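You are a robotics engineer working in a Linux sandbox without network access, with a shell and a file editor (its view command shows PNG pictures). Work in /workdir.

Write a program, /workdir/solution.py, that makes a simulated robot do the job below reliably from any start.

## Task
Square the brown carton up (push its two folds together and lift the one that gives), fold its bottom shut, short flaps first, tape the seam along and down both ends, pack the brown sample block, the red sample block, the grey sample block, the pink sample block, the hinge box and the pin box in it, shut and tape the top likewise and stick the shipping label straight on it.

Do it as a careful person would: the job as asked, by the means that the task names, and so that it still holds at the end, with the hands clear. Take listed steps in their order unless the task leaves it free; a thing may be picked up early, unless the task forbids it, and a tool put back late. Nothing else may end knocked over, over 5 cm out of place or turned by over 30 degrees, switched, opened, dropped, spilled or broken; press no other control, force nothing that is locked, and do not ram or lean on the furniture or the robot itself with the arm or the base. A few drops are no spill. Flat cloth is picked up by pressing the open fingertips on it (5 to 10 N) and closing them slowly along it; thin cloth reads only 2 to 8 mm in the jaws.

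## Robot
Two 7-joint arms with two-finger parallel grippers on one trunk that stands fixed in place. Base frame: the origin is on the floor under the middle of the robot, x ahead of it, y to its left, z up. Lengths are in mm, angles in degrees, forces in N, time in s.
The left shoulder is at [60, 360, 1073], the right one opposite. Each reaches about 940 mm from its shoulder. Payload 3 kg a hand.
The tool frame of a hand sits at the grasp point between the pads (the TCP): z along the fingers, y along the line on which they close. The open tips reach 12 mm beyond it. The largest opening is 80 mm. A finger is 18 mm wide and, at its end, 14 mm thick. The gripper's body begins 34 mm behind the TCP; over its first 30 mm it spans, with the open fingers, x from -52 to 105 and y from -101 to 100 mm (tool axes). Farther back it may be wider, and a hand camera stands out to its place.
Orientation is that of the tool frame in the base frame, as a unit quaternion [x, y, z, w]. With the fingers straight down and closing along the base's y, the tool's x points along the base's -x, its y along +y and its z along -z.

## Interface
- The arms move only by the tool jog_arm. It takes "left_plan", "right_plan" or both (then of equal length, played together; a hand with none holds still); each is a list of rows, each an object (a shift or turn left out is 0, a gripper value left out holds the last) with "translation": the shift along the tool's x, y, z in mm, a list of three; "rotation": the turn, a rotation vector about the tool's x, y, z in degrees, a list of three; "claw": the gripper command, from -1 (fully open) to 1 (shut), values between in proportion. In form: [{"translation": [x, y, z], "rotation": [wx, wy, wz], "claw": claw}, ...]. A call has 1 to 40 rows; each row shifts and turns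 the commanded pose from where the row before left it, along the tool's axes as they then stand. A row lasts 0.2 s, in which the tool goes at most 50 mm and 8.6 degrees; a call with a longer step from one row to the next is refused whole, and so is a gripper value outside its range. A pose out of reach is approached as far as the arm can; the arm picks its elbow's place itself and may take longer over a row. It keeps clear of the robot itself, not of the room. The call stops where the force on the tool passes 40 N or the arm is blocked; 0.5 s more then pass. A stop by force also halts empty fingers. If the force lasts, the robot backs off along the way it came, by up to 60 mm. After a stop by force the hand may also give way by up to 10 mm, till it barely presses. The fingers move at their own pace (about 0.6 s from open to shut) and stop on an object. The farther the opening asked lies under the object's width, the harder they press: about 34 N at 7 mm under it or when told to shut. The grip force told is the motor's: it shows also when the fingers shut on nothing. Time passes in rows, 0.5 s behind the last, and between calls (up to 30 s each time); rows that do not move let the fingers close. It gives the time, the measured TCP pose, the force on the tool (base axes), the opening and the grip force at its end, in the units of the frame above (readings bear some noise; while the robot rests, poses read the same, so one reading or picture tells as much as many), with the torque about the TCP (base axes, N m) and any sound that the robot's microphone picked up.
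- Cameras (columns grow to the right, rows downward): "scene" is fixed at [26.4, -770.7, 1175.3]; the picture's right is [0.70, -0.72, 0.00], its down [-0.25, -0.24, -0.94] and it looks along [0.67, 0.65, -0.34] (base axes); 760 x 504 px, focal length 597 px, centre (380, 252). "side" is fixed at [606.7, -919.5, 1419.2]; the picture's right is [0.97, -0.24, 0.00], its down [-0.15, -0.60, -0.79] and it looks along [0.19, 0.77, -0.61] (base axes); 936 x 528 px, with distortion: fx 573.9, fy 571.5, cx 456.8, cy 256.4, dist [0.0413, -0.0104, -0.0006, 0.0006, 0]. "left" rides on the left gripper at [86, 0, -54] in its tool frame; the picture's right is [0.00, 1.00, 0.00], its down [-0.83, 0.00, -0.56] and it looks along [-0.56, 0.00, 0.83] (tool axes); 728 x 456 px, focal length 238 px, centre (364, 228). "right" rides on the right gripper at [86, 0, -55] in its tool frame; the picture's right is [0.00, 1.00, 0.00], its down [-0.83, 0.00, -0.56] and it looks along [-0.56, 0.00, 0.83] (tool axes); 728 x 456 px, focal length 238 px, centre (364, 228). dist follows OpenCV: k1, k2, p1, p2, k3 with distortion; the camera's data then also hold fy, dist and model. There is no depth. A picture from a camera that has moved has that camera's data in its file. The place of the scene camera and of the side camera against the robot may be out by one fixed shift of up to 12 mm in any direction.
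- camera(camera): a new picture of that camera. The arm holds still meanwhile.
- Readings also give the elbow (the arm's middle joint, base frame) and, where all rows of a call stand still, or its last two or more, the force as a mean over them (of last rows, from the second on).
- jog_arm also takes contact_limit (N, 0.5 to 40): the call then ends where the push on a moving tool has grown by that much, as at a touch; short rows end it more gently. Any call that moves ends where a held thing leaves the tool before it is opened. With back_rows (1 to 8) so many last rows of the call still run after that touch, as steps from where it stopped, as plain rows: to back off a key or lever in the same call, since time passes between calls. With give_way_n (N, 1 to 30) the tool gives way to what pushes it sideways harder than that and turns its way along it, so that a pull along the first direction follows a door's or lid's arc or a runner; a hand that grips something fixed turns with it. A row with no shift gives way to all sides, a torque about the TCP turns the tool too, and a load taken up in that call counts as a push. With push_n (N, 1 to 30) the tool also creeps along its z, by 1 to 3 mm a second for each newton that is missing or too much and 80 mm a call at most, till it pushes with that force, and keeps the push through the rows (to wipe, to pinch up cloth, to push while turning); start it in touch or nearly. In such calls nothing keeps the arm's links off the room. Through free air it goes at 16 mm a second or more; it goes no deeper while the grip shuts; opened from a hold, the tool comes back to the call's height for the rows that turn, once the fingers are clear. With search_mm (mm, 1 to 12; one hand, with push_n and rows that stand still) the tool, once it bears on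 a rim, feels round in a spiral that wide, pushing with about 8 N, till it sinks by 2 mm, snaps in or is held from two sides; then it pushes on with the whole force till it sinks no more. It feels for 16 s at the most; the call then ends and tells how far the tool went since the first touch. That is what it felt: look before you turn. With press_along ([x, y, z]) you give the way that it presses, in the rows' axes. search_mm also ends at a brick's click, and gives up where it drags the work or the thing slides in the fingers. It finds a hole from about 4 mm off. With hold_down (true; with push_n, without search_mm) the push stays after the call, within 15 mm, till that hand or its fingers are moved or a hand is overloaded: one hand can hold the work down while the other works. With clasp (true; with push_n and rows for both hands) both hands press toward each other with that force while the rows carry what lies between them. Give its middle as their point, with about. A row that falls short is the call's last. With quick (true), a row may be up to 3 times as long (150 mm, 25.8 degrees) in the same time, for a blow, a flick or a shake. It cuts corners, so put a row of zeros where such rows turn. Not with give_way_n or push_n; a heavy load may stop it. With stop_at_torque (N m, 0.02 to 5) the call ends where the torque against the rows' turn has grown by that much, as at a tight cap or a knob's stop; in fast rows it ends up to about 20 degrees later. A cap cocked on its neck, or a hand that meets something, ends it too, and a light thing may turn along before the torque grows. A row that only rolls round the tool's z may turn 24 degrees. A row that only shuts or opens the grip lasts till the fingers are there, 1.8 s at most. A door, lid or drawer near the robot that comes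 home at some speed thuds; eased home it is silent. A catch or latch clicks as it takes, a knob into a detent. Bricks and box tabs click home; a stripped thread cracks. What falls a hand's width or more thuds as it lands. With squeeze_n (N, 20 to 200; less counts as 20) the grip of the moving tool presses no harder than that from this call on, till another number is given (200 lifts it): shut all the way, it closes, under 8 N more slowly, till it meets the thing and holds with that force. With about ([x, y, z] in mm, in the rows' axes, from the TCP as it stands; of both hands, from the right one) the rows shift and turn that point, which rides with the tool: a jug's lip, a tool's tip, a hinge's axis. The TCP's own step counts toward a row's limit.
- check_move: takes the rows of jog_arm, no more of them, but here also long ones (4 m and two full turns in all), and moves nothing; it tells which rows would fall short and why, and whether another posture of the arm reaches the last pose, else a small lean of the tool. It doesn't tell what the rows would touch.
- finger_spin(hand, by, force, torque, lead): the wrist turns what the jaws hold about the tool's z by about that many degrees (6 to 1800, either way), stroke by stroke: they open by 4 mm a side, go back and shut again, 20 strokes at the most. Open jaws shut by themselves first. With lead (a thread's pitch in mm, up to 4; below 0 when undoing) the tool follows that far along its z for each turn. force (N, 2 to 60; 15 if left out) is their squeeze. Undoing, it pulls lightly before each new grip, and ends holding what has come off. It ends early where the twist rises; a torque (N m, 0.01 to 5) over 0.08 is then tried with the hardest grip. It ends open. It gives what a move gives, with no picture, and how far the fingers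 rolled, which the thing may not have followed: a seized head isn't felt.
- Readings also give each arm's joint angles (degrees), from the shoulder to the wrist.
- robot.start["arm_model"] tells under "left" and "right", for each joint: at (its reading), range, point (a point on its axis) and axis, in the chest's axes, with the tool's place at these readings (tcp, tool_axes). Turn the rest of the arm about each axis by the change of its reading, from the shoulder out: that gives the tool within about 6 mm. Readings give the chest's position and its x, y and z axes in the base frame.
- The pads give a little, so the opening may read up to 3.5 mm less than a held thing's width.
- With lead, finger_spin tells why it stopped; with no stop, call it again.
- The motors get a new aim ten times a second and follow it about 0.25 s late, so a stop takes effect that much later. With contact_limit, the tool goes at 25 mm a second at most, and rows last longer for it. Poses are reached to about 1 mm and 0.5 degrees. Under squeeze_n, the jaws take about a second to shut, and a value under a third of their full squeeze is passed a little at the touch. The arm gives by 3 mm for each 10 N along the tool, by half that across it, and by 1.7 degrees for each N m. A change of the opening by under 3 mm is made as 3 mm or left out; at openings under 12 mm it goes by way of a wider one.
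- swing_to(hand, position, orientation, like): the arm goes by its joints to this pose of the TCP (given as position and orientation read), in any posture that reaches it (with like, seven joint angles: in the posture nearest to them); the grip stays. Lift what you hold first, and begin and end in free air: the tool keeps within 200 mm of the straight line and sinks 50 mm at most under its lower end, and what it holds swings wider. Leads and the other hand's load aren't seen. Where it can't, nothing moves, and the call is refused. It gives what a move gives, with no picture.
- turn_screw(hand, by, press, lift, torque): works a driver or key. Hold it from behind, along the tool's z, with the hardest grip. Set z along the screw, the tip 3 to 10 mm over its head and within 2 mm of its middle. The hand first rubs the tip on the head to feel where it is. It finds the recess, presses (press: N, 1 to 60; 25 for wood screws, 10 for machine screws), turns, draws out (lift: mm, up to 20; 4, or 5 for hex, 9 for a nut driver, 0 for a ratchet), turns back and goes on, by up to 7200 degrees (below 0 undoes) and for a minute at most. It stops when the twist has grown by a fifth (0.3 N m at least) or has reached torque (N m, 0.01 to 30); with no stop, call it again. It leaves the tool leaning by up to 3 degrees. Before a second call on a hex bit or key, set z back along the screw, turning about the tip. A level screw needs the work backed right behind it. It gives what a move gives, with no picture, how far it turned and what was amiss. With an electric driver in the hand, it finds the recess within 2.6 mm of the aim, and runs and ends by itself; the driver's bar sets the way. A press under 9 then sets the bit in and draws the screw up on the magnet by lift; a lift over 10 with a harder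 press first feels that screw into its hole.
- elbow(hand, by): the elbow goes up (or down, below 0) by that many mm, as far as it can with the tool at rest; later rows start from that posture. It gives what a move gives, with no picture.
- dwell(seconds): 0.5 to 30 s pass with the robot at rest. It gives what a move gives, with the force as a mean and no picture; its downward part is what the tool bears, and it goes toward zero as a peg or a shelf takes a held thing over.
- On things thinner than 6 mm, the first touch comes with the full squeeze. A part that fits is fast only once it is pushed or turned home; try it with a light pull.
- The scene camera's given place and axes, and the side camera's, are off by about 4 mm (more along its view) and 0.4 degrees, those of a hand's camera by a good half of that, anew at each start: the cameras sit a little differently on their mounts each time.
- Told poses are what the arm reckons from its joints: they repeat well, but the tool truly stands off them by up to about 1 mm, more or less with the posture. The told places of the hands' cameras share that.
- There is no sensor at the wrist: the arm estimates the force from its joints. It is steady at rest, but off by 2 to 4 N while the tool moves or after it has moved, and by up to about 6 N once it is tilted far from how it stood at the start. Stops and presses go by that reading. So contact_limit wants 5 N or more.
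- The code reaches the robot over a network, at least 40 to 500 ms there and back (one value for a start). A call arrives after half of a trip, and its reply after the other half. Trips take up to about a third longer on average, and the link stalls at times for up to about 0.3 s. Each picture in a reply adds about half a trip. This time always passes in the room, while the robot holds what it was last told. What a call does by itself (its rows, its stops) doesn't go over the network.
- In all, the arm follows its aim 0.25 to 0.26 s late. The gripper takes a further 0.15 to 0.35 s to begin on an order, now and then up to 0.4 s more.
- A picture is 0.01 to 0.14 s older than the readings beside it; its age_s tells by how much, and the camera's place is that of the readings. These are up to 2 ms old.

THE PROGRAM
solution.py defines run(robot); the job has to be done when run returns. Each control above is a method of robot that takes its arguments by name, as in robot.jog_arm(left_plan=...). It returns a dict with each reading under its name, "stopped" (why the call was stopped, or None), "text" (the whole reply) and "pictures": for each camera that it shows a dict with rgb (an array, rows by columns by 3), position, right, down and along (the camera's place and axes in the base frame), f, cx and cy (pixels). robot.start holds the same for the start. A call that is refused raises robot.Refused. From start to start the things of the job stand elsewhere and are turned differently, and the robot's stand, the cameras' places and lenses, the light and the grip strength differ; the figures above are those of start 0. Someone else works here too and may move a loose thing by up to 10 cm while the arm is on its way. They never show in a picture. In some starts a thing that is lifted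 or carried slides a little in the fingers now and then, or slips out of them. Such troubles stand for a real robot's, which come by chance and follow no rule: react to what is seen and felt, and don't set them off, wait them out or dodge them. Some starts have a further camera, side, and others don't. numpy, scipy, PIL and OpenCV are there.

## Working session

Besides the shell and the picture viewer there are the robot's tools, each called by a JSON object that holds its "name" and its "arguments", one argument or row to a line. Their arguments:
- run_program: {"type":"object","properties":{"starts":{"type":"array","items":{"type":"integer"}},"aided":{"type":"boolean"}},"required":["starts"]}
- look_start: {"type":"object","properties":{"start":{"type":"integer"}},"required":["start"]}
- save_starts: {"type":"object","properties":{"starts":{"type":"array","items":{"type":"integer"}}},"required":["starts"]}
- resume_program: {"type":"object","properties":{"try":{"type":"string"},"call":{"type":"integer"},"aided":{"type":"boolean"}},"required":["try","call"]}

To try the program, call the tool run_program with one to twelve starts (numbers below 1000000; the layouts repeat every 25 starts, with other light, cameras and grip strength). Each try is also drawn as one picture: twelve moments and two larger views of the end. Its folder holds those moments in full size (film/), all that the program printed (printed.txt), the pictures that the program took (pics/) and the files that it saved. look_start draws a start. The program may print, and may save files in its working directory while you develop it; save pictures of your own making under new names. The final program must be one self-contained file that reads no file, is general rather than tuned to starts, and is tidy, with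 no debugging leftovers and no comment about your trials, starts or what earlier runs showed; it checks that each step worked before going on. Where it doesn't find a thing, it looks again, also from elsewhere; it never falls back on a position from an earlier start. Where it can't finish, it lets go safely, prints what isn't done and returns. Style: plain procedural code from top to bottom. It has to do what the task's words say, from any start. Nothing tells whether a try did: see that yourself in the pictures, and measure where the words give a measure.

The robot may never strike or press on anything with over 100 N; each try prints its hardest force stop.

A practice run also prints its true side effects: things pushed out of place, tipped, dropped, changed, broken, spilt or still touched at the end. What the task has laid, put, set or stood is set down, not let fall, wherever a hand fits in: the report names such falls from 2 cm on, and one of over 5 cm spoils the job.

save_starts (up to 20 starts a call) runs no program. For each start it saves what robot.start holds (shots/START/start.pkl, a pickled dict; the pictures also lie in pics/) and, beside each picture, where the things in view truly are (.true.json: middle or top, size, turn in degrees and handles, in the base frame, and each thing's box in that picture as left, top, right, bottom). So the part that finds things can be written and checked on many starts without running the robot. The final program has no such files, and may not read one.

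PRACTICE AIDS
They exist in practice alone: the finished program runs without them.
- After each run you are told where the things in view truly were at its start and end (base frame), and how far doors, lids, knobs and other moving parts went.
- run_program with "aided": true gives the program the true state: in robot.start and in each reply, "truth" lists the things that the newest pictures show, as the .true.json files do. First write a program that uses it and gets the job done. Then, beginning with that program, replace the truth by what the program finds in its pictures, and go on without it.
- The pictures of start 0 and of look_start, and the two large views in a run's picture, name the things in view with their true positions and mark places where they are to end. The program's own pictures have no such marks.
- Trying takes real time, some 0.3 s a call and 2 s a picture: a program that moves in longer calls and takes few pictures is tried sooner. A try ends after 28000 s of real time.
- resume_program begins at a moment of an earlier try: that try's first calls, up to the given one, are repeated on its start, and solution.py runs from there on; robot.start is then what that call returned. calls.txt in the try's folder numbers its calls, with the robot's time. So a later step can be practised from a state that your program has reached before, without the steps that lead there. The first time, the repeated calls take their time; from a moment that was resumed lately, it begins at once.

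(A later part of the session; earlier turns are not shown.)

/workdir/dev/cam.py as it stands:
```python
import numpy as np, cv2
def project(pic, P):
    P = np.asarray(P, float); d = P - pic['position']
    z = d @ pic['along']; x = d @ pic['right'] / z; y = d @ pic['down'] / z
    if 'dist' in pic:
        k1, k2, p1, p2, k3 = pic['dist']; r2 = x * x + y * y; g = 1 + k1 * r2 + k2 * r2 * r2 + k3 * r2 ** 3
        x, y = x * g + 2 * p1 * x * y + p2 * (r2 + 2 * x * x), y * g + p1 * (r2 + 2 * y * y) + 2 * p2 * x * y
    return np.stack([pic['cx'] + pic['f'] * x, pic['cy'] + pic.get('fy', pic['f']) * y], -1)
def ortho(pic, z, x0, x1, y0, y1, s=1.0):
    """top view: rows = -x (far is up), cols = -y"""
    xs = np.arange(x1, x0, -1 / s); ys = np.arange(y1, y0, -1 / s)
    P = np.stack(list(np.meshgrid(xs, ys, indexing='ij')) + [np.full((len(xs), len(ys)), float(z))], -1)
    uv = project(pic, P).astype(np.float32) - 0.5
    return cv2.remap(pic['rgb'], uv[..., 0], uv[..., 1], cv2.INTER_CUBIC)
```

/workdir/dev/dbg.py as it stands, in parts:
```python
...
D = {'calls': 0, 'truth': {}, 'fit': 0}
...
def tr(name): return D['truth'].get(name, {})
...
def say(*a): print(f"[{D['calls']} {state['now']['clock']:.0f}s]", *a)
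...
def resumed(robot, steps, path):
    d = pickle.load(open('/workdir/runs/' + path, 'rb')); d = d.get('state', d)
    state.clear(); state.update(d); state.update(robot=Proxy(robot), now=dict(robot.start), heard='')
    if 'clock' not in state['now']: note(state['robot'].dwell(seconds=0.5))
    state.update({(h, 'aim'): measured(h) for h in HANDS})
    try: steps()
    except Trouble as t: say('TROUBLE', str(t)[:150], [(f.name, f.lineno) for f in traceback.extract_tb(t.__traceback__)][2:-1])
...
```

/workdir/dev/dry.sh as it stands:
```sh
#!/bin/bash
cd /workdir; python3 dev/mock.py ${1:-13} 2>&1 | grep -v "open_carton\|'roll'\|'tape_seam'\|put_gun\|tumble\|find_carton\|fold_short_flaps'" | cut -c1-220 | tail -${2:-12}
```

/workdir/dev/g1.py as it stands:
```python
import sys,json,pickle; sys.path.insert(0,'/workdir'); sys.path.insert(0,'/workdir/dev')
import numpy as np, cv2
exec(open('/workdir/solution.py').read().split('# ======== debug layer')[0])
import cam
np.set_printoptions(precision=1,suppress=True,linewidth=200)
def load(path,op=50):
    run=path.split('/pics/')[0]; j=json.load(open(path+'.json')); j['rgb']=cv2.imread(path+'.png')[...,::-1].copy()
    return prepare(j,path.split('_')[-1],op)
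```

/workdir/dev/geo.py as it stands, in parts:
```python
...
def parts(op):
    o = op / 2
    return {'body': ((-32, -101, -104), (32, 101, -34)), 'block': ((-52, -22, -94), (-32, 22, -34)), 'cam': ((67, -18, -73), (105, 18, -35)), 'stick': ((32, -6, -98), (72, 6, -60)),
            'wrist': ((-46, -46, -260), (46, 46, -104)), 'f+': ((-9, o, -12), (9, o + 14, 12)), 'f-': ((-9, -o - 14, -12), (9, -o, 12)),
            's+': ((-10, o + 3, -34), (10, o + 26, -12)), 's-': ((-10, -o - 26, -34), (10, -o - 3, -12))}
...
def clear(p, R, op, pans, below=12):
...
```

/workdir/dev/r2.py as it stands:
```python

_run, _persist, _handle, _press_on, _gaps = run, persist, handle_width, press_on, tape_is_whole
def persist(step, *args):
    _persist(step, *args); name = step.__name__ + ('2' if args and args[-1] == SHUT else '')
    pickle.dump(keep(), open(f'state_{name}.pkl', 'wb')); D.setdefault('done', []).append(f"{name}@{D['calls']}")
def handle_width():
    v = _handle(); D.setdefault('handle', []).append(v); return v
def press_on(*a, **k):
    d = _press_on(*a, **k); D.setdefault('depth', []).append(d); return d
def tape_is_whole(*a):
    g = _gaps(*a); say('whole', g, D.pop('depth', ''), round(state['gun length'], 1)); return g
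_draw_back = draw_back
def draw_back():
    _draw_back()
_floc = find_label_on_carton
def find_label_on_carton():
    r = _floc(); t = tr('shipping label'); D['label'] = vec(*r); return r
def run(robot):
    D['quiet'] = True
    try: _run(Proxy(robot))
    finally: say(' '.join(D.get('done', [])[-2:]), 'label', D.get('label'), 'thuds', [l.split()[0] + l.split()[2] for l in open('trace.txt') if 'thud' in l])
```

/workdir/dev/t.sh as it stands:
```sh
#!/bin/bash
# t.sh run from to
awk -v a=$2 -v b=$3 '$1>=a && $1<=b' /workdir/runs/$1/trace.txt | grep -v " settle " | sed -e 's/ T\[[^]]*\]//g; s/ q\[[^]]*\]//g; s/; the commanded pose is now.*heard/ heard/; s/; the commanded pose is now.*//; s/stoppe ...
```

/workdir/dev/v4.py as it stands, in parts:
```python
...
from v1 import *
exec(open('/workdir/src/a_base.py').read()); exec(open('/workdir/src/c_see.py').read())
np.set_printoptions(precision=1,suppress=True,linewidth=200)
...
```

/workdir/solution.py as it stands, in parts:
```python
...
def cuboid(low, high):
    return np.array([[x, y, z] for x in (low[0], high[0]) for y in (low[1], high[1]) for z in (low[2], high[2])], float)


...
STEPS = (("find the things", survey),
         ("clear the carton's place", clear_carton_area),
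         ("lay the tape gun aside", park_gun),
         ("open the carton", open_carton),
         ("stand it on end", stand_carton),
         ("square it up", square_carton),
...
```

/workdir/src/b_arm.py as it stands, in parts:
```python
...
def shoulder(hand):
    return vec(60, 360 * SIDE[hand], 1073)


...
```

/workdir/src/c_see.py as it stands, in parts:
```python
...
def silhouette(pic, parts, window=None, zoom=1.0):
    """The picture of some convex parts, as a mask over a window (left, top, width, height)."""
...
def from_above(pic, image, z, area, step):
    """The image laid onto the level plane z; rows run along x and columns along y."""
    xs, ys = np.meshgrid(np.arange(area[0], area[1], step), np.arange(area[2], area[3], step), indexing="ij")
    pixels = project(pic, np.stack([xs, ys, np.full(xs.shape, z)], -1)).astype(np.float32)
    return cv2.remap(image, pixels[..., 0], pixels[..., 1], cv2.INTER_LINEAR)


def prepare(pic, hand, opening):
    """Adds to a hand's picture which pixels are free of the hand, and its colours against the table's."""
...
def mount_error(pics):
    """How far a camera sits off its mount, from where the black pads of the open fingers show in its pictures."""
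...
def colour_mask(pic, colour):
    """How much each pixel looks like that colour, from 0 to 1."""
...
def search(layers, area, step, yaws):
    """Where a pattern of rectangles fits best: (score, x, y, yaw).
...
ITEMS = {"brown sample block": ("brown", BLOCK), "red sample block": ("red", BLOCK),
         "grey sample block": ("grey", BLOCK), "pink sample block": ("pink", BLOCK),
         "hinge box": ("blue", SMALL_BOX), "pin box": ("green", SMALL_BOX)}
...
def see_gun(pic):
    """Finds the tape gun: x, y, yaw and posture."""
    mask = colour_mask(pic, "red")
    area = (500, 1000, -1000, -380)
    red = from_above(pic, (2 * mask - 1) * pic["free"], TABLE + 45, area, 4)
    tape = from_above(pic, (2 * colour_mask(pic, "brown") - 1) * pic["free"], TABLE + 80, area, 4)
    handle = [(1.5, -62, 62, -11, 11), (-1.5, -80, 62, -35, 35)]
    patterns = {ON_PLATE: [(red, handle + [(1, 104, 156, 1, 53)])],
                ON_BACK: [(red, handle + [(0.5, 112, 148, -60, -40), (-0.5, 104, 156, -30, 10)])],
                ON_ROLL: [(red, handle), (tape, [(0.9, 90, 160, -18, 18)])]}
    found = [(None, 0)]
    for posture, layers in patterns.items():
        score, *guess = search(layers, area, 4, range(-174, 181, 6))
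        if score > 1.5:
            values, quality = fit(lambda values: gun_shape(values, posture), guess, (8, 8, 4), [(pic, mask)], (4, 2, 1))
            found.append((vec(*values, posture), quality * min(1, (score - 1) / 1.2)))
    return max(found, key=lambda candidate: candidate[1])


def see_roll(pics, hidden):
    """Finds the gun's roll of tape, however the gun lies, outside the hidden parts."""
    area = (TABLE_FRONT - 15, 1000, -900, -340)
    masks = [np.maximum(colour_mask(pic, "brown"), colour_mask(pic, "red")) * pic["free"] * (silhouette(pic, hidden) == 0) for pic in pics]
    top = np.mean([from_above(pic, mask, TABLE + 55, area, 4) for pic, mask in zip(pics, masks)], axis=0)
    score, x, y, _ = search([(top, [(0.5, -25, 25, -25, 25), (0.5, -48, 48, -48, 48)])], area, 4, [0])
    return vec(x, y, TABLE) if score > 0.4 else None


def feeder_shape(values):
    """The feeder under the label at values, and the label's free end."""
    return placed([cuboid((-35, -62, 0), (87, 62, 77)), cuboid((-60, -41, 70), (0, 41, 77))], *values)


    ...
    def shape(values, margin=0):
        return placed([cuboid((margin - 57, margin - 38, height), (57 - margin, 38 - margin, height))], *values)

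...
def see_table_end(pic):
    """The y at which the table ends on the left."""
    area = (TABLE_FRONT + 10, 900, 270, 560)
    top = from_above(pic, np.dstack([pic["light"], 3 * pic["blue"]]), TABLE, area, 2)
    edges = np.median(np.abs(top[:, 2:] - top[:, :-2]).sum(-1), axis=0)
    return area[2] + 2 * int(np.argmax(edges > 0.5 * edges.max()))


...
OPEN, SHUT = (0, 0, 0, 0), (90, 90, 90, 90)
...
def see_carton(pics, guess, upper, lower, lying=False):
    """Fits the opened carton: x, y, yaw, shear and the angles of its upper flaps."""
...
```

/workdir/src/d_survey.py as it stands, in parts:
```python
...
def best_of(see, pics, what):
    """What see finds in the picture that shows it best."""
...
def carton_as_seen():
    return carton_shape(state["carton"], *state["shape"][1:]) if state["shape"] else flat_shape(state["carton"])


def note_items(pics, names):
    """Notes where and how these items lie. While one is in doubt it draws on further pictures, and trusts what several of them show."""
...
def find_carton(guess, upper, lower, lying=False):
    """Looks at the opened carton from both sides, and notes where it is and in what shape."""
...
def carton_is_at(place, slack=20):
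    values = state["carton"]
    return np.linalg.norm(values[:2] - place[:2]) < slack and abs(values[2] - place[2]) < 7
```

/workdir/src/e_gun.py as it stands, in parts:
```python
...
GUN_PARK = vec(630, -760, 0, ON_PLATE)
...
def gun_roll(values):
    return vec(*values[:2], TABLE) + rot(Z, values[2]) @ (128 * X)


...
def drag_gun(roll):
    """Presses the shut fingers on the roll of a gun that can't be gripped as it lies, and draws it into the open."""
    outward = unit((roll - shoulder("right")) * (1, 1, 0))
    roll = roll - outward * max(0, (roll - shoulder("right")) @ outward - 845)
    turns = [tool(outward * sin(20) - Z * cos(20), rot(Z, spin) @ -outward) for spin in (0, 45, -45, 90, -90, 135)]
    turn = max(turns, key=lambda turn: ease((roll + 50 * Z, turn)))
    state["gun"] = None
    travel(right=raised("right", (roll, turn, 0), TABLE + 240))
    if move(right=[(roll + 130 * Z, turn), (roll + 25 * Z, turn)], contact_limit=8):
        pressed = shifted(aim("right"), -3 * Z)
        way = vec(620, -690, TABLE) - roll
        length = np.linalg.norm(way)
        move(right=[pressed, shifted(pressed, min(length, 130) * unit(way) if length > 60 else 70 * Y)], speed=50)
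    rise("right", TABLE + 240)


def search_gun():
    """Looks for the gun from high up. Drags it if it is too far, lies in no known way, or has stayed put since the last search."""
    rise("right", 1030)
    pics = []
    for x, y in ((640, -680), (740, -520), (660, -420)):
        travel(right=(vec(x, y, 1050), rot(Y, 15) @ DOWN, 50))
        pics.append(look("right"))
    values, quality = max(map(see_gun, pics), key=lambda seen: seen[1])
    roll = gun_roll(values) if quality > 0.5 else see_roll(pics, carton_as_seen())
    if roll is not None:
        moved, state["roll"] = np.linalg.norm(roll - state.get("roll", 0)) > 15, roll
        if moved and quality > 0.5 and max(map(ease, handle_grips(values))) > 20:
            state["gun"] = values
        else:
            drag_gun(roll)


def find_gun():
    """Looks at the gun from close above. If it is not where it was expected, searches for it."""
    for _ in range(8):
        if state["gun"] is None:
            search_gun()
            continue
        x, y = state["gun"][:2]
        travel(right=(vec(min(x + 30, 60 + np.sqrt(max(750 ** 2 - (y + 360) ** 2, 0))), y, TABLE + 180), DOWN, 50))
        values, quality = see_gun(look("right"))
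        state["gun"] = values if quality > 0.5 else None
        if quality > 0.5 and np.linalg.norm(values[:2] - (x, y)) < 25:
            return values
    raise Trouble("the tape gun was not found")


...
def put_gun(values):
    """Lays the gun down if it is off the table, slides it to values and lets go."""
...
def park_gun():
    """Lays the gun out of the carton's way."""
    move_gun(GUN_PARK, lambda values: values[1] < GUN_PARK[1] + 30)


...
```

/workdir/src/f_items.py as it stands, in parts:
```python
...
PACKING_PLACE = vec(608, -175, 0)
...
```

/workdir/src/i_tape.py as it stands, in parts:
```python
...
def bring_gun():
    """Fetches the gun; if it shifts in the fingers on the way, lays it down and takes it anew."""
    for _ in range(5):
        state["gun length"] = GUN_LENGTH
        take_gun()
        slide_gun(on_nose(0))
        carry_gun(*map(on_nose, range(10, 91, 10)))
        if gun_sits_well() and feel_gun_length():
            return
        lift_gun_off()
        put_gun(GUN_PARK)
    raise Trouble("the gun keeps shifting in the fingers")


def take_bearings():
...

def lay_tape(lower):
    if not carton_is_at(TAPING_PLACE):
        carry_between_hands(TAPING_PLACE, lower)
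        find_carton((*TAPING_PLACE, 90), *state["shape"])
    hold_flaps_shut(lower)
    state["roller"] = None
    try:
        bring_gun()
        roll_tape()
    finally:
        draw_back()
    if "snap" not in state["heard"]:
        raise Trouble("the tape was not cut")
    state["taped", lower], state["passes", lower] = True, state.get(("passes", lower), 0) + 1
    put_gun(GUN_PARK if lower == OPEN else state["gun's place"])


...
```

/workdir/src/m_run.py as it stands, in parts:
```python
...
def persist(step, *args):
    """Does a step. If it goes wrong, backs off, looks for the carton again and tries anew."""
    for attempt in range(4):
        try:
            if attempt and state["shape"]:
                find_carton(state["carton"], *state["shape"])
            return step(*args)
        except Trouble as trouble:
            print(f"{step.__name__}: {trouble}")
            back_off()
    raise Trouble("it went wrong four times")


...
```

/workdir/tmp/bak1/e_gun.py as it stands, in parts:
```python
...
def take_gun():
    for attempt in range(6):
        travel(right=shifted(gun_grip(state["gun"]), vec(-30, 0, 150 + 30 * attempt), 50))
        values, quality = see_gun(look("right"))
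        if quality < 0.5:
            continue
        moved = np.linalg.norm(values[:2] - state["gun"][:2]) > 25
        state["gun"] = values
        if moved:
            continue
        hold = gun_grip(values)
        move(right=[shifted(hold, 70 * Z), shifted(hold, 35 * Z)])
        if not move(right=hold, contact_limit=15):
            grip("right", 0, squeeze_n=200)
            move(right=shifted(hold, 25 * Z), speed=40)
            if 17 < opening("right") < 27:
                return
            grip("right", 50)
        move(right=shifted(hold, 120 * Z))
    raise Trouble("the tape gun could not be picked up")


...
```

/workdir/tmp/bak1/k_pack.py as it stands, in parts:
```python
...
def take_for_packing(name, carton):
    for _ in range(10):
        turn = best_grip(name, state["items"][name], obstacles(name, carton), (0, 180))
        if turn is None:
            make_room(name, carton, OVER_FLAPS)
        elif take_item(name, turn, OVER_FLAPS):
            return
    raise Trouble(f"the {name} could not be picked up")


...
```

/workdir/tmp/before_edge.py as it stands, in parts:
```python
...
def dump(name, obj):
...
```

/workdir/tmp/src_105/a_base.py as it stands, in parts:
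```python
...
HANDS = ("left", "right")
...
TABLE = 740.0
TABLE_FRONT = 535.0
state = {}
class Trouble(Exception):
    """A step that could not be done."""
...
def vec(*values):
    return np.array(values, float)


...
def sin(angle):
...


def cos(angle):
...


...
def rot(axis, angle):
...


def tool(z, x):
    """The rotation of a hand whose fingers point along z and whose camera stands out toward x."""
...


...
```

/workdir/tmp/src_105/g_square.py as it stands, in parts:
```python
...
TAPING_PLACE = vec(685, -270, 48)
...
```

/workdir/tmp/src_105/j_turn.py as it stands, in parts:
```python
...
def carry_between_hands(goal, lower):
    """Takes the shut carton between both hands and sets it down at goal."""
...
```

```bash
cd /workdir && python - <<'E'
def sub(p,a,b):
    s=open(p).read(); assert s.count(a)==1,(p,a,s.count(a)); open(p,'w').write(s.replace(a,b))
sub('src/c_see.py','area = (500, 1000, -1000, -380)','area = (500, 1120, -1000, -280)')
sub('src/c_see.py','''    area = (TABLE_FRONT - 15, 1000, -900, -340)
    masks = [np.maximum(colour_mask(pic, "brown"), colour_mask(pic, "red")) * pic["free"] * (silhouette(pic, hidden) == 0) for pic in pics]
    top = np.mean([from_above(pic, mask, TABLE + 55, area, 4) for pic, mask in zip(pics, masks)], axis=0)
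    score, x, y, _ = search([(top, [(0.5, -25, 25, -25, 25), (0.5, -48, 48, -48, 48)])], area, 4, [0])
    return vec(x, y, TABLE) if score > 0.4 else None
''','''    area, tinted, seen = (TABLE_FRONT - 15, 1080, -900, -280), 0, 0
    for pic in pics:
        free = pic["free"] * (silhouette(pic, hidden) == 0)
        tinted += from_above(pic, np.maximum(colour_mask(pic, "brown"), colour_mask(pic, "red")) * free, TABLE + 55, area, 4)
        seen += from_above(pic, free, TABLE + 55, area, 4)
    score, x, y, _ = search([(tinted / np.maximum(seen, 1), [(0.5, -25, 25, -25, 25), (0.5, -48, 48, -48, 48)])], area, 4, [0])
    return vec(x, y, TABLE) if score > 0.6 else None
''')
sub('src/e_gun.py','''    roll = roll - outward * max(0, (roll - shoulder("right")) @ outward - 845)
    turns = [tool(outward * sin(20) - Z * cos(20), rot(Z, spin) @ -outward) for spin in (0, 45, -45, 90, -90, 135)]
''','''    distance = (roll - shoulder("right")) @ outward
    lean, reach, lowest = (20, 845, 25) if distance < 870 else (45, min(distance - 20, 897), 50)
    roll = roll - outward * max(0, distance - reach)
    turns = [tool(outward * sin(lean) - Z * cos(lean), rot(Z, spin) @ -outward) for spin in (0, 45, -45, 90, -90, 135)]
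''')
sub('src/e_gun.py','(roll + 25 * Z, turn)]','(roll + lowest * Z, turn)]')
sub('src/e_gun.py','''    """Looks for the gun from high up. Drags it if it is too far, lies in no known way, or has stayed put since the last search."""
''','''    """Looks for the gun from high up, and takes the carton aside if that may hide it or be in the arm's way.

    The gun is dragged if it is too far, lies in no known way, or has stayed put since the last search.
    """
''')
sub('src/e_gun.py','''    if roll is not None:
        moved,''','''    if state["shape"] and not carton_is_at(PACKING_PLACE) and (roll is None or roll[1] > state["carton"][1] - 290):
        carry_between_hands(PACKING_PLACE, state["shape"][1])
        find_carton(state["carton"], *state["shape"])
    elif roll is not None:
        moved,''')
sub('src/e_gun.py','''    for _ in range(8):
        if state["gun"] is None:''','''    for _ in range(10):
        if state["gun"] is None:''')
sub('src/i_tape.py','''        put_gun(GUN_PARK)
    raise Trouble("the gun keeps''','''        put_gun(GUN_PARK)
        if state["gun"] is None:
            raise Trouble("the gun has slipped out of the fingers")
    raise Trouble("the gun keeps''')
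sub('src/i_tape.py','''def lay_tape(lower):
''','''def lay_tape(lower):
    if state["gun"] is None:
        park_gun()
        find_carton(state["carton"], *state["shape"])
''')
sub('src/m_run.py','for attempt in range(4):','for attempt in range(6):')
sub('src/m_run.py','it went wrong four times','it went wrong six times')
E
bash dev/mk.sh
cat > tmp/s309.py <<'E'
exec(open('/workdir/dev/g1.py').read())
P='runs/112_start309/pics/'
def raw(n):
    j=json.load(open(P+n+'.json')); j['rgb']=cv2.imread(P+n+'.png')[...,::-1].copy(); return j
state['shape']=None
pics={'left':[raw(n+'_left') for n in ('002','005','009')],'right':[raw(n+'_right') for n in ('003','007','010')]}
for hand in HANDS:
    state[hand, "mount error"] = mount_error([prepare(pic, hand, 80) for pic in pics[hand]])
    pics[hand] = [prepare(pic, hand, 80) for pic in pics[hand]]
    state[hand,'load']=None
state["label"] = best_of(see_label, pics["left"], "the label")
state["table end"] = np.median([see_table_end(pic) for pic in pics["left"]])
state["carton"] = best_of(see_flat_carton, pics["right"][::-1], "the carton")
state["gun's place"] = best_of(see_gun, pics["right"], "the tape gun")
note_items(pics['left'],ITEMS)
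print(state['items'], state["gun's place"])
state['gun']=None; state['shape']=((42,42,90,90),OPEN,False)
state['carton'],q=see_carton([load(P+'192_left',80),load(P+'193_right',50)],(*TAPING_PLACE,90),*state['shape']); print(state['carton'],q)
pickle.dump(dict(state),open('runs/112_start309/state_x.pkl','wb'))
pics=[load(P+n+'_right') for n in ('205','207','209')]
for p in pics: print(see_gun(p))
print(see_roll(pics,carton_as_seen()))
v=max(map(see_gun,pics),key=lambda s:s[1])[0]; print(gun_roll(v), np.linalg.norm((gun_roll(v)-shoulder('right'))[:2]))
E
python tmp/s309.py; cat dev/hv3.py | head -30; cat dev/hv4.py | head -30
```

```text
built 1936
{'brown sample block': array([602.4, -41.5,  55.2]), 'red sample block': array([603.9,  64.7, 149. ]), 'grey sample block': array([739.,   5., 126.]), 'pink sample block': array([712.1, 171.8, 268.6]), 'hinge box': array([789.7, 136.9,  93.6]), 'pin box': array([797.3, 236.2, 109.2])} [ 719.4 -632.4   12.     0. ]
[ 676.5 -259.7   51.6   88.4   51.2   56.5   90.    90. ] 0.88775885
(None, 0)
(None, 0)
(array([1053.1, -525.5,   99.3,    0. ]), np.float32(0.3777282))
[ 976. -400.  740.]
[1032.3 -399.2  740. ] 973.0964622306415
exec(open('dev/g1.py').read())
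import glob,os,re
def allp(pic,w):
    mask = colour_mask(pic, "red"); area = (500, 1000, -1000, -380)
    red = from_above(pic, (2 * mask - 1) * pic["free"], TABLE + 45, area, 4)
    tape = from_above(pic, (2 * colour_mask(pic, "brown") - 1) * pic["free"], TABLE + 80, area, 4)
    handle = [(1.5, -62, 62, -11, 11), (-1.5, -80, 62, -35, 35)]
    patterns = {ON_PLATE: [(red, handle + [(1, 104, 156, 1, 53)])],
                ON_BACK: [(red, handle + [(0.5, 112, 148, -60, -40), (-0.5, 104, 156, -30, 10)])],
                ON_ROLL: [(red, handle), (tape, [(w, 90, 160, -18, 18)])]}
    out=[]
    for posture, layers in patterns.items():
        score, *guess = search(layers, area, 4, range(-174, 181, 6))
        if score>1.0:
            values, quality = fit(lambda values: gun_shape(values, posture), guess, (8, 8, 4), [(pic, mask)], (4, 2, 1))
            out.append(f"{'PBR'[posture]}{np.round(values).astype(int).tolist()}s{score:.1f}q{quality:.2f}".replace(' ',''))
    return ' '.join(out)
for run in sys.argv[1:]:
    state.clear()
    fs=sorted(glob.glob(f'runs/{run}/pics/*_right.png'))
    load(fs[1][:-4],80)
    sel=[f for f in fs if abs(json.load(open(f[:-4]+'.json'))['position'][2]-1124)<4]
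    print(run,len(sel))
    for f in sel[-3:]: print('  ',os.path.basename(f)[:3],allp(load(f[:-4]),0.9))
exec(open('dev/g1.py').read())
import glob,os,re
for run in sys.argv[1:]:
    state.clear()
    fs=sorted(glob.glob(f'{run}/pics/*_right.png'))
    pos={f:json.load(open(f[:-4]+'.json'))['position'] for f in fs}
    sv=[f for f in fs if 1100<pos[f][2]<1160 and pos[f][1]<-300]
    cl=[f for f in fs if abs(pos[f][2]-974)<3 and pos[f][1]<-480]
    u=lambda fs:list({tuple(np.round(np.array(pos[f])/8)):f for f in fs}.values())
    print(os.path.basename(run),[f"{see_gun(load(f[:-4],80))[1]:.2f}" for f in u(sv)[:3]],[(lambda v,q:f"{'-' if v is None else 'PBR'[int(v[3])]}{q:.2f}")(*see_gun(load(f[:-4]))) for f in u(cl)[:7]])
```

```bash
cd /workdir && cat dev/mk.sh; cat > dev/r3.py <<'E'

LOG = []
def logged(name):
    f = globals()[name]
    def w(*a, **k):
        g = tr('red tape gun')
        LOG.append(name[:8] + (str([round(x) for x in g['centre']] + [round(g['yaw'])]).replace(' ', '') if name in ('drag_gun', 'close_on_gun') and g else '')); return f(*a, **k)
    globals()[name] = w
for n in ('search_gun', 'drag_gun', 'draw_gun_near', 'turn_gun_over', 'tip_gun_over', 'close_on_gun', 'carry_between_hands', 'drag_item', 'carry_item'): logged(n)
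def run(robot):
    def steps():
        D['quiet'] = True
        try:
            if state['shape']: find_carton(state['carton'], *state['shape'])
            for _, *step in STEPS[FIRST:LAST]: persist(*step)
        finally: say(' '.join(LOG))
    resumed(robot, steps, SAVED)
E
cat > tmp/cfg.py <<'E'
FIRST, LAST, SAVED = 8, 9, '112_start309/state_x.pkl'
E
cp tmp/cfg.py dev/cfg.py; bash dev/mk.sh dbg.py r2.py && bash dev/dry.sh 13 3; bash dev/mk.sh dbg.py r2.py r3.py cfg.py
cat > tmp/sr.py <<'E'
exec(open('/workdir/dev/g1.py').read())
import glob,os
for run in sorted(glob.glob('runs/109_*'))+sorted(glob.glob('runs/110_*')):
    state.clear()
    fs=sorted(glob.glob(f'{run}/pics/*_right.png'))
    load(fs[1][:-4],80)
    sel=[f for f in fs if abs(json.load(open(f[:-4]+'.json'))['position'][2]-1125)<3]
    out=[]
    _s=search
    for i in range(0,len(sel)-2,3):
        pics=[load(f[:-4]) for f in sel[i:i+3]]
        sc=[]
        def search(*a):
            r=_s(*a); sc.append(r); return r
        hidden=[cuboid((520,-430,740),(850,0,990))] if '110' in run else [cuboid((520,-520,740),(900,0,755))]
        r=see_roll(pics,hidden); search=_s
        out.append(f"{sc[0][0]:.2f}@{sc[0][1]:.0f},{sc[0][2]:.0f}")
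    print(run[5:],' '.join(out[:12]))
E
sed -i "s#open('/workdir/solution.py')#open('/workdir/solution.py')#" dev/g1.py; python tmp/sr.py
```

```text
#!/bin/bash
cd /workdir; cat src/[a-y]_*.py $(for f in "$@"; do echo dev/$f; done) > solution.py; python3 -m py_compile solution.py && python3 -m pyflakes solution.py 2>/dev/null | head; echo built $(wc -l < solution.py)
built 2025
   WARN ('bring_item', 1173) left limit [  -9.   37.   -9. -115.   12.  151. -162.] at [625. 165. 770.]
[404 794s] whole False [0, 0, 0, 0, 0] 175.0
The carton is packed, taped and labelled.
built 2043
109_start10 0.68@944,-316 0.69@944,-324 0.69@944,-324 0.81@692,-556 0.69@948,-320 0.69@948,-324 0.77@612,-548 0.69@948,-320 0.69@948,-320 0.69@948,-320
109_start16 0.54@1024,-316 0.58@1000,-364 0.72@740,-620 0.87@884,-604 0.69@816,-636 0.64@684,-696 0.93@664,-664 0.74@648,-584 0.77@736,-628 0.65@700,-576
109_start17 0.70@780,-584 0.80@976,-424 0.80@976,-424 0.80@976,-424 0.80@976,-424 0.80@976,-424 0.80@976,-424 0.81@976,-424 0.89@732,-604 0.87@740,-628
109_start20 0.52@716,-612 0.62@1000,-400 0.64@616,-628 0.63@1004,-400 0.59@1000,-408 0.58@1000,-408 0.65@632,-616 0.55@996,-408 0.58@1000,-408 0.57@644,-588 0.70@816,-580 0.63@688,-648
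109_start6 0.56@976,-332 0.81@980,-356 0.81@980,-356 0.81@980,-356 0.81@980,-356 0.80@980,-356 0.81@980,-356 0.81@980,-356 0.81@980,-356 0.81@980,-356 0.81@980,-356 0.81@980,-356
110_start201 0.74@1040,-592 0.83@636,-576 0.75@1040,-592
```

```bash
cd /workdir && cat > tmp/sr2.py <<'E'
exec(open('/workdir/dev/g1.py').read())
import glob,os
rows=[]
for run in sorted(glob.glob('runs/109_*'))+sorted(glob.glob('runs/110_*'))+['runs/112_start309']:
    state.clear()
    fs=sorted(glob.glob(f'{run}/pics/*_right.png'))
    load(fs[1][:-4],80)
    sel=[f for f in fs if abs(json.load(open(f[:-4]+'.json'))['position'][2]-1125)<3]
    p=load(sel[4 if len(sel)>5 else 1][:-4]); area=(520,1100,-900,-200)
    v=p['red']-p['blue']
    a=from_above(p,p['rgb'][...,::-1].copy(),TABLE+55,area,2.5)
    b=cv2.applyColorMap(np.uint8(np.clip(from_above(p,v,TABLE+55,area,2.5)/2.0,0,1)*255),cv2.COLORMAP_JET)
    rows.append(np.vstack([a,b]))
bar=cv2.applyColorMap(np.uint8(np.tile(np.linspace(0,255,rows[0].shape[1]),(rows[0].shape[0],1))),cv2.COLORMAP_JET)
cv2.imwrite('tmp/a.png',np.vstack([np.hstack(rows[:4]),np.hstack(rows[4:]+[bar])]))
E
python tmp/sr2.py
```

```text
(no output)
```

View /workdir/tmp/a.png

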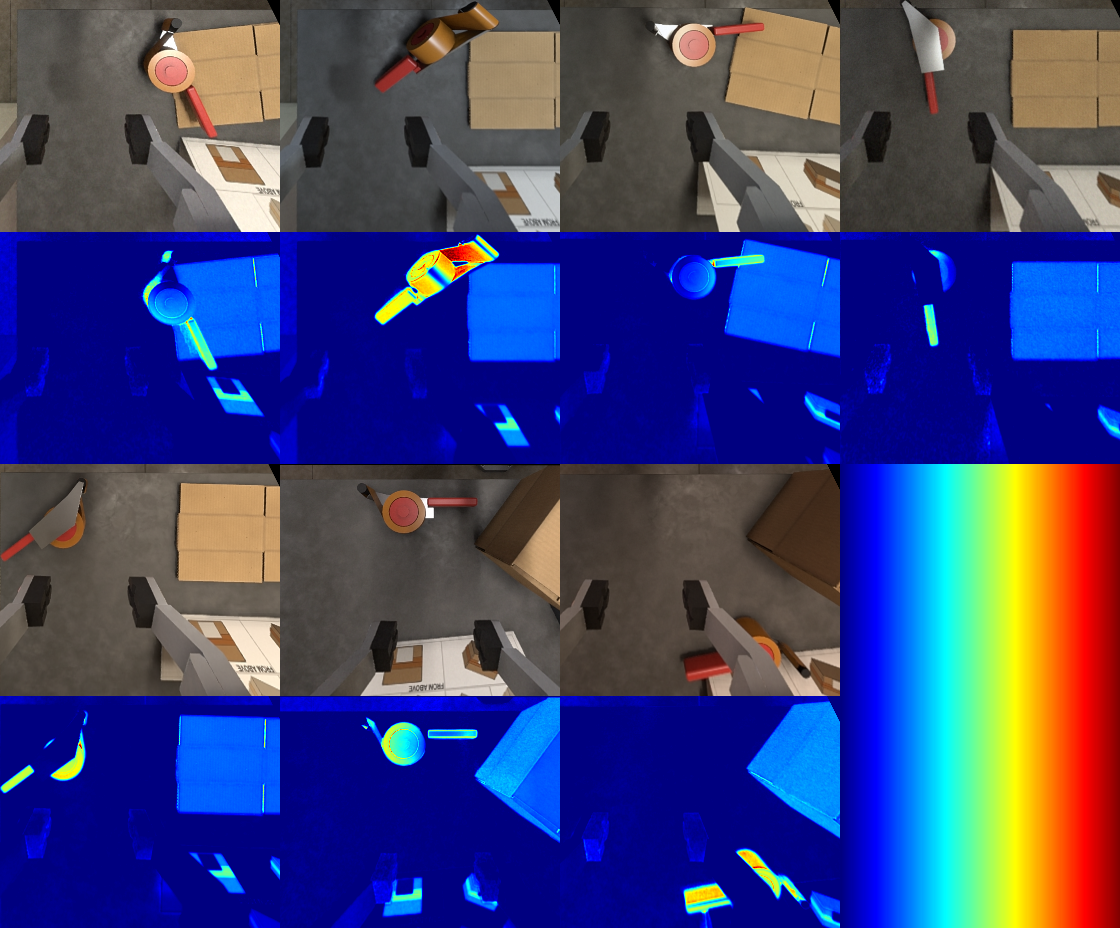

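```bash
cd /workdir && python - <<'E'
p='src/c_see.py'; s=open(p).read()
old=s[s.index('def see_roll(pics, hidden):'):s.index('def feeder_shape(')]
new='''def see_roll(pics, hidden):
    """Finds the gun's roll of tape by the red parts in and beside it, however the gun lies, outside the hidden parts."""
    area, sums = (TABLE_FRONT - 15, 1080, -900, -280), 0
    for pic in pics:
        free = pic["free"] * (silhouette(pic, hidden) == 0)
        sums += from_above(pic, np.dstack([colour_mask(pic, "red") * free, colour_mask(pic, "brown") * free, free]), TABLE + 55, area, 4)
    red, brown = (sums[..., k] / np.maximum(sums[..., 2], 1) for k in (0, 1))
    near_red = cv2.dilate(np.float32(cv2.blur(red, (3, 3)) > 0.5), np.ones((61, 61)))
    score, x, y, _ = search([(near_red * np.maximum(red, brown), [(0.5, -25, 25, -25, 25), (0.5, -48, 48, -48, 48)])], area, 4, [0])
    return vec(x, y, TABLE) if score > 0.4 else None


'''
open(p,'w').write(s.replace(old,new))
E
bash dev/mk.sh dbg.py r2.py r3.py cfg.py; sed -i 's/if .110. in run else \[cuboid((520,-520,740),(900,0,755))\]/if "110" in run else [cuboid((520,-480,740),(900,0,755))]/' tmp/sr.py; python tmp/sr.py; python tmp/s309.py | tail -2
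```

```text
built 2044
109_start10 0.00@520,-900 0.00@520,-900 0.44@692,-500 0.71@696,-556 0.54@668,-524 0.48@616,-552 0.65@612,-548 0.65@816,-660 0.64@700,-692 0.65@632,-700
109_start16 0.55@780,-528 0.53@652,-552 0.68@756,-624 0.86@884,-604 0.66@812,-636 0.64@684,-692 0.75@668,-668 0.66@656,-588 0.71@752,-628 0.62@704,-568
109_start17 0.67@776,-580 0.60@644,-536 0.59@892,-596 0.44@780,-660 0.51@720,-628 0.40@636,-624 0.66@652,-604 0.66@748,-624 0.75@716,-584 0.69@728,-620
109_start20 0.49@716,-612 0.34@720,-660 0.63@620,-628 0.35@752,-624 0.52@620,-560 0.35@612,-616 0.48@640,-616 0.48@900,-604 0.39@760,-664 0.54@644,-588 0.70@816,-580 0.63@688,-648
109_start6 0.55@700,-792 0.52@704,-740 0.54@668,-668 0.54@624,-600 0.32@624,-560 0.00@520,-900 0.00@520,-900 0.00@520,-900 0.00@520,-900 0.00@520,-900 0.00@520,-900 0.00@520,-900
110_start201 0.65@700,-584 0.82@636,-588 0.61@744,-536
[ 976. -400.  740.]
[1032.3 -399.2  740. ] 973.0964622306415
```

```bash
cd /workdir && sed -i 's/return vec(x, y, TABLE) if score > 0.4 else None/return vec(x, y, TABLE) if score > 0.3 else None/' src/c_see.py && bash dev/mk.sh dbg.py r2.py r3.py cfg.py; cut -c1-260 runs/109_start6/printed.txt | tail
```

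```text
built 2044
0 90 80 0.0 ok 38 63 search drag_g[851,-848,761,-175] search drag_g[734,-865,761,127] search draw_g turn_g 
1 55 0 0.0 ok 115 23 search 
put_gun_back: the tape gun was not found
2 70 0 0.0 ok 152 113 search see_ro drag_g[770,-336,780,-147] search see_ro drag_g[771,-337,780,-148] search see_ro drag_g[772,-337,780,-148] search see_ro drag_g[772,-337,780,-148] search see_ro drag_g[773,-338,780,-149] search see_ro drag_g[774,-339,780,-149
3 90 42 0.0 ok 279 41 search tip_gu search 
4 90 10 0.0 ok 334 41 search tip_gu search 
5 90 101 0.1 ok 390 92 search drag_g[923,-703,772,160] search drag_g[889,-718,772,158] search drag_g[801,-746,772,159] search draw_g search drag_g[781,-753,772,159] search turn_g 
```

{"name": "resume_program", "arguments": {
  "try": "112_start309",
  "call": 154,
  "aided": true
}}

```text
start 309: the program ran to its end; ended at 774 s after 189 calls; force stops 1, the hardest at 40 N; side effects: none; picture: runs/113_start309/film.png
truly, at the start (base frame, mm): brown carton middle [669.0, -239.0, 742.0], turned -89.0 degrees; sample block middle [603.0, -41.0, 751.0], turned -126.0 degrees; brown carton inside top [625.0, -240.0, 828.0], turned -89.0 degrees; sample block middle [604.0, 65.0, 751.0], turned 149.0 degrees; sample block middle [741.0, 5.0, 751.0], turned 126.0 degrees; sample block middle [712.0, 172.0, 751.0], turned 90.0 degrees; hinge box middle [788.0, 137.0, 756.0], turned -86.0 degrees; pin box middle [796.0, 236.0, 756.0], turned -71.0 degrees; shipping label middle [879.0, -8.0, 815.0], turned -107.0 degrees; brown carton back bottom flap middle [579.0, -411.0, 752.0], turned to 0.0 degrees (shut 90.0, open 0.0); brown carton back wall middle [673.0, -409.0, 752.0], turned to 178.0 degrees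 (shut 90.0, open 0.0); brown carton front bottom flap middle [575.0, -241.0, 742.0], turned to 0.0 degrees (shut 90.0, open 0.0); brown carton left bottom flap middle [578.0, -206.0, 749.0], turned to 0.0 degrees (shut 90.0, open 0.0); brown carton left wall middle [668.0, -204.0, 749.0], turned to 2.0 degrees (shut 90.0, open 0.0); brown carton right bottom flap middle [584.0, -446.0, 745.0], turned to -0.0 degrees (shut 90.0, open 0.0); brown carton right wall middle [674.0, -444.0, 745.0], turned to 2.0 degrees (shut 90.0, open 0.0)
truly, at the end (base frame, mm): brown carton middle [650.0, -331.0, 876.0], turned -36.0 degrees; sample block middle [595.0, 165.0, 751.0], turned -180.0 degrees; brown carton inside top [702.0, -261.0, 921.0], turned -36.0 degrees; sample block middle [604.0, 65.0, 751.0], turned 149.0 degrees; sample block middle [715.0, 44.0, 751.0], turned 91.0 degrees; sample block middle [712.0, 172.0, 751.0], turned 90.0 degrees; hinge box middle [788.0, 137.0, 756.0], turned -86.0 degrees; pin box middle [796.0, 236.0, 756.0], turned -71.0 degrees; shipping label middle [879.0, -8.0, 815.0], turned -107.0 degrees; brown carton right bottom flap middle [768.0, -308.0, 922.0], turned to 91.9 degrees (shut 90.0, open 0.0); brown carton right wall middle [802.0, -335.0, 876.0], turned to 87.8 degrees (shut 90.0, open 0.0); brown carton front bottom flap middle [676.0, -296.0, 927.0], turned to 90.3 degrees (shut 90.0, open 0.0); brown carton back bottom flap middle [733.0, -229.0, 927.0], turned to 90.3 degrees (shut 90.0, open 0.0); brown carton left bottom flap middle [640.0, -217.0, 922.0], turned to 91.4 degrees (shut 90.0, open 0.0); brown carton right top flap middle [802.0, -335.0, 787.0], turned to -0.1 degrees (shut 90.0, open 0.0); brown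 carton left wall middle [606.0, -190.0, 876.0], turned to 87.8 degrees (shut 90.0, open 0.0)
truly, parts that move: brown carton back bottom flap turns from 90 (shut) to 0 (open) degrees: 0 at the start, -3.3 to 90.4 on the way, 90.3 at the end; brown carton back wall turns from 90 (shut) to 0 (open) degrees: 178 at the start, 84.9 to 178 on the way, 92.2 at the end; brown carton front bottom flap turns from 90 (shut) to 0 (open) degrees: 0 at the start, 0 to 90.3 on the way, 90.3 at the end; brown carton left bottom flap turns from 90 (shut) to 0 (open) degrees: 0 at the start, -0.8 to 172 on the way, 91.4 at the end; brown carton left wall turns from 90 (shut) to 0 (open) degrees: 2 at the start, 2 to 95.1 on the way, 87.8 at the end; brown carton right bottom flap turns from 90 (shut) to 0 (open) degrees: -0 at the start, -0.5 to 172 on the way, 91.9 at the end; brown carton right wall turns from 90 (shut) to 0 (open) degrees: 2 at the start, 2 to 95.1 on the way, 87.8 at the end; brown carton back top flap turns from 90 (shut) to 0 (open) degrees: 0 at the start, 0 to 0.9 on the way, 0.9 at the end
tape_seam: stopped in row 2 (right hand): the force on the tool passed its limit at 40 N (the readings are from after the stop); the commanded pose is now the measured one
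[189 773s] whole True [0, 0, 0, 0, 0] 173.5
[189 773s] search_g carry_be search_g drag_gun search_g drag_gun[960,-471,769,125] search_g drag_gun[862,-552,769,129] search_g drag_gun[864,-552,769,129] search_g drag_gun[768,-617,769,147] search_g close_on[672,-698,769,150] carry_be close_on[724,-744,769,0]
```

```bash
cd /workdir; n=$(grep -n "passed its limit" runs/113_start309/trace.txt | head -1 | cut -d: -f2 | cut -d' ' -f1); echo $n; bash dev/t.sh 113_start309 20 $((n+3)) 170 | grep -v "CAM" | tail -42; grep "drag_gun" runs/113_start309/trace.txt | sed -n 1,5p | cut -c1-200
```

```text
51
21 376.4 search_gun [639, -679, 1050] F[0.0, -0.2, 0.5] o50.2  
23 379.6 search_gun [738, -521, 1050] F[-0.1, 0.1, -1.3] o50.2  
25 382.5 search_gun [660, -420, 1050] F[-0.7, 0.1, -0.5] o50.2  
27 386.9 drag_gun [956, -398, 982] F[-1.9, 1.7, -0.6] o0.0  
28 395.1 drag_gun [956, -399, 809] F[-2.7, 1.1, 1.2] o0.0  5 (right hand): TOUCH; the  
29 398.7 drag_gun [858, -484, 805] F[-1.5, 0.9, -0.7] o0.0  
30 400.5 drag_gun [857, -485, 978] F[-1.5, 1.3, -0.3] o0.0  
31 401.9 search_gun [857, -484, 1030] F[-1.5, 1.8, -1.7] o0.0  
32 405.0 search_gun [639, -680, 1049] F[0.8, 0.4, -1.6] o50.2  
34 407.4 search_gun [740, -520, 1050] F[-1.4, -0.4, -0.4] o50.2  
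36 409.9 search_gun [659, -420, 1049] F[0.0, 0.7, -0.7] o50.2  
38 414.5 drag_gun [934, -431, 979] F[-2.1, 0.1, -0.5] o0.0  
39 422.5 drag_gun [934, -431, 814] F[-1.5, 2.8, -0.6] o0.0  5 (right hand): TOUCH; the  
40 426.1 drag_gun [834, -513, 814] F[0.6, 3.2, 4.4] o0.0  
41 427.9 drag_gun [834, -514, 980] F[-1.3, 1.4, -1.7] o0.0  
42 429.2 search_gun [835, -514, 1031] F[-1.4, 1.8, -1.6] o0.0  
43 432.4 search_gun [641, -680, 1051] F[1.1, 0.2, -0.7] o50.6  
45 435.1 search_gun [742, -520, 1051] F[-1.3, -0.8, -0.7] o50.6  
47 437.6 search_gun [661, -420, 1051] F[-0.9, -0.3, -0.9] o50.6  
49 441.6 drag_gun [829, -529, 981] F[-1.0, 1.3, -0.5] o0.0  
50 449.6 drag_gun [828, -529, 813] F[0.2, 1.2, -0.5] o0.0  5 (right hand): TOUCH; the  
51 450.6 drag_gun [828, -529, 812] F[-2.5, 0.8, -0.1] o0.0  2 (right hand): the force on the tool passed its limit at 40 N (the reading 
52 454.2 back_off [828, -529, 1080] F[-1.4, 0.0, -2.1] o0.0  
54 459.6 find_carton [602, 60, 1140] F[2.5, 0.6, -0.1] o60.2 | [602, -405, 1141] F[0.1, 1.0, -0.5] o0.0  
27 386.9 drag_gun [956, -398, 982] F[-1.9, 1.7, -0.6] T[-0.29, -0.07, -0.17] o0.0 q[-10, 58, 12, 60, -20, 18, -44]  
28 395.1 drag_gun [956, -399, 809] F[-2.7, 1.1, 1.2] T[-0.12, -0.02, -0.15] o0.0 q[-8, 82, 9, 42, -20, 11, -45] stopped in row 5 (right hand): the force on the tool changed by as much as was asked; th
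29 398.7 drag_gun [858, -484, 805] F[-1.5, 0.9, -0.7] T[-0.08, 0.06, -0.17] o0.0 q[-18, 61, 7, 84, -25, -10, -43]  
30 400.5 drag_gun [857, -485, 978] F[-1.5, 1.3, -0.3] T[-0.2, 0.06, -0.13] o0.0 q[-27, 41, 18, 93, -26, 3, -45]  
38 414.5 drag_gun [934, -431, 979] F[-2.1, 0.1, -0.5] T[0.01, -0.05, -0.08] o0.0 q[-15, 54, 14, 69, -28, 15, -38]  
```

```bash
cd /workdir && python - <<'E'
p='src/e_gun.py'; s=open(p).read()
a="if length > 60 else 70 * Y)], speed=50)"
assert s.count(a)==1
open(p,'w').write(s.replace(a,"if length > 60 else 70 * Y)], contact_limit=25, speed=25)"))
E
for r in runs/111_* runs/112_*; do echo "$r: $(cut -c1-110 $r/printed.txt | tr '\n' '|')"; done; echo; for r in runs/098_* runs/105_* runs/089_*; do grep "passed its limit" $r/trace.txt | sed -e 's/ T\[[^]]*\]//g; s/ q\[[^]]*\]//g; s/; the commanded.*//' | cut -c1-150 | sed "s#^#${r:5} #"; done
```

```text
runs/111_start300: The carton is packed, taped and labelled.|
runs/111_start301: The carton is packed, taped and labelled.|
runs/111_start302: The carton is packed, taped and labelled.|
runs/111_start303: The carton is packed, taped and labelled.|
runs/111_start304: clear_carton_area: stopped in row 1 (left hand): the force on the tool passed its limit at 40 N (the readings |The carton is packed, taped and labelled.|
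runs/112_start305: The carton is packed, taped and labelled.|
runs/112_start306: The carton is packed, taped and labelled.|
runs/112_start307: The carton is packed, taped and labelled.|
runs/112_start308: The carton is packed, taped and labelled.|
runs/112_start309: tape_seam: the gun has slipped in the fingers|tape_seam: the tape gun was not found|tape_seam: the tape gun was not found|tape_seam: the tape gun was not found|Stopped, because it went wrong four times. Not done: tape the bottom, turn the carton over, pack it, carry it |
runs/112_start310: The carton is packed, taped and labelled.|
runs/112_start311: The carton is packed, taped and labelled.|
runs/112_start312: The carton is packed, taped and labelled.|
runs/112_start313: The carton is packed, taped and labelled.|
runs/112_start314: clear_carton_area: the table could not be cleared for the carton|clear_carton_area: there is no room to get at the grey sample block|clear_carton_area: there is no room to get at the grey sample block|clear_carton_area: there is no room to get at the grey sample block|Stopped, because it went wrong four times. Not done: clear the carton's place, lay the tape gun aside, open th|

098_start203 334 712.2 drag_item [857, 189, 786] F[0.0, 0.6, 1.7] o16.3 stopped in row 3 (left hand): the force on the tool passed its limit at 40 N (the readings 
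098_start210 279 638.9 drag_item [752, 130, 786] F[2.0, 0.0, -0.4] o16.2 stopped in row 1 (left hand): the force on the tool passed its limit at 40 N (the readings
105_start206 329 642.8 drag_item [776, 91, 786] F[-0.6, 0.5, 1.2] o15.5 stopped in row 7 (left hand): the force on the tool passed its limit at 40 N (the readings 
105_start206 340 662.8 drag_item [750, 91, 786] F[-1.3, 1.5, 3.3] o16.0 stopped in row 7 (left hand): the force on the tool passed its limit at 40 N (the readings 
105_start206 510 980.7 carry_gun [698, -601, 910] F[0.5, -0.3, -0.1] o0.0 stopped in row 39 (right hand): the force on the tool passed its limit at 44 N (the readi
105_start219 356 699.2 drag_item [774, 76, 786] F[1.0, -1.3, -0.4] o15.6 stopped in row 7 (left hand): the force on the tool passed its limit at 40 N (the readings
105_start222 51 86.3 drag_item [762, -5, 786] F[-1.1, -0.3, 3.6] o15.9 stopped in row 7 (left hand): the force on the tool passed its limit at 40 N (the readings 
105_start222 529 1181.3 press_label [567, -302, 859] F[2.3, -1.0, 1.6] o23.9 stopped in row 13 (right hand): the force on the tool passed its limit at 40 N (the re
089_start212 52 85.2 drag_item [765, -41, 786] F[1.2, -1.9, 2.8] o15.8 stopped in row 1 (left hand): the force on the tool passed its limit at 40 N (the readings 
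089_start212 63 102.2 drag_item [766, -41, 786] F[0.3, -0.3, 0.6] o15.6 stopped in row 7 (left hand): the force on the tool passed its limit at 40 N (the readings 
089_start215 296 573.6 drag_item [785, 63, 786] F[-1.0, 0.1, -1.0] o15.9 stopped in row 7 (left hand): the force on the tool passed its limit at 40 N (the readings
089_start222 108 177.9 push_folds [658, -158, 755] F[0.7, 2.1, -0.8] o19.8 | [660, -417, 921] F[0.2, -0.9, 3.1] o20.7 stopped in row 19 (right hand): the force on 
```

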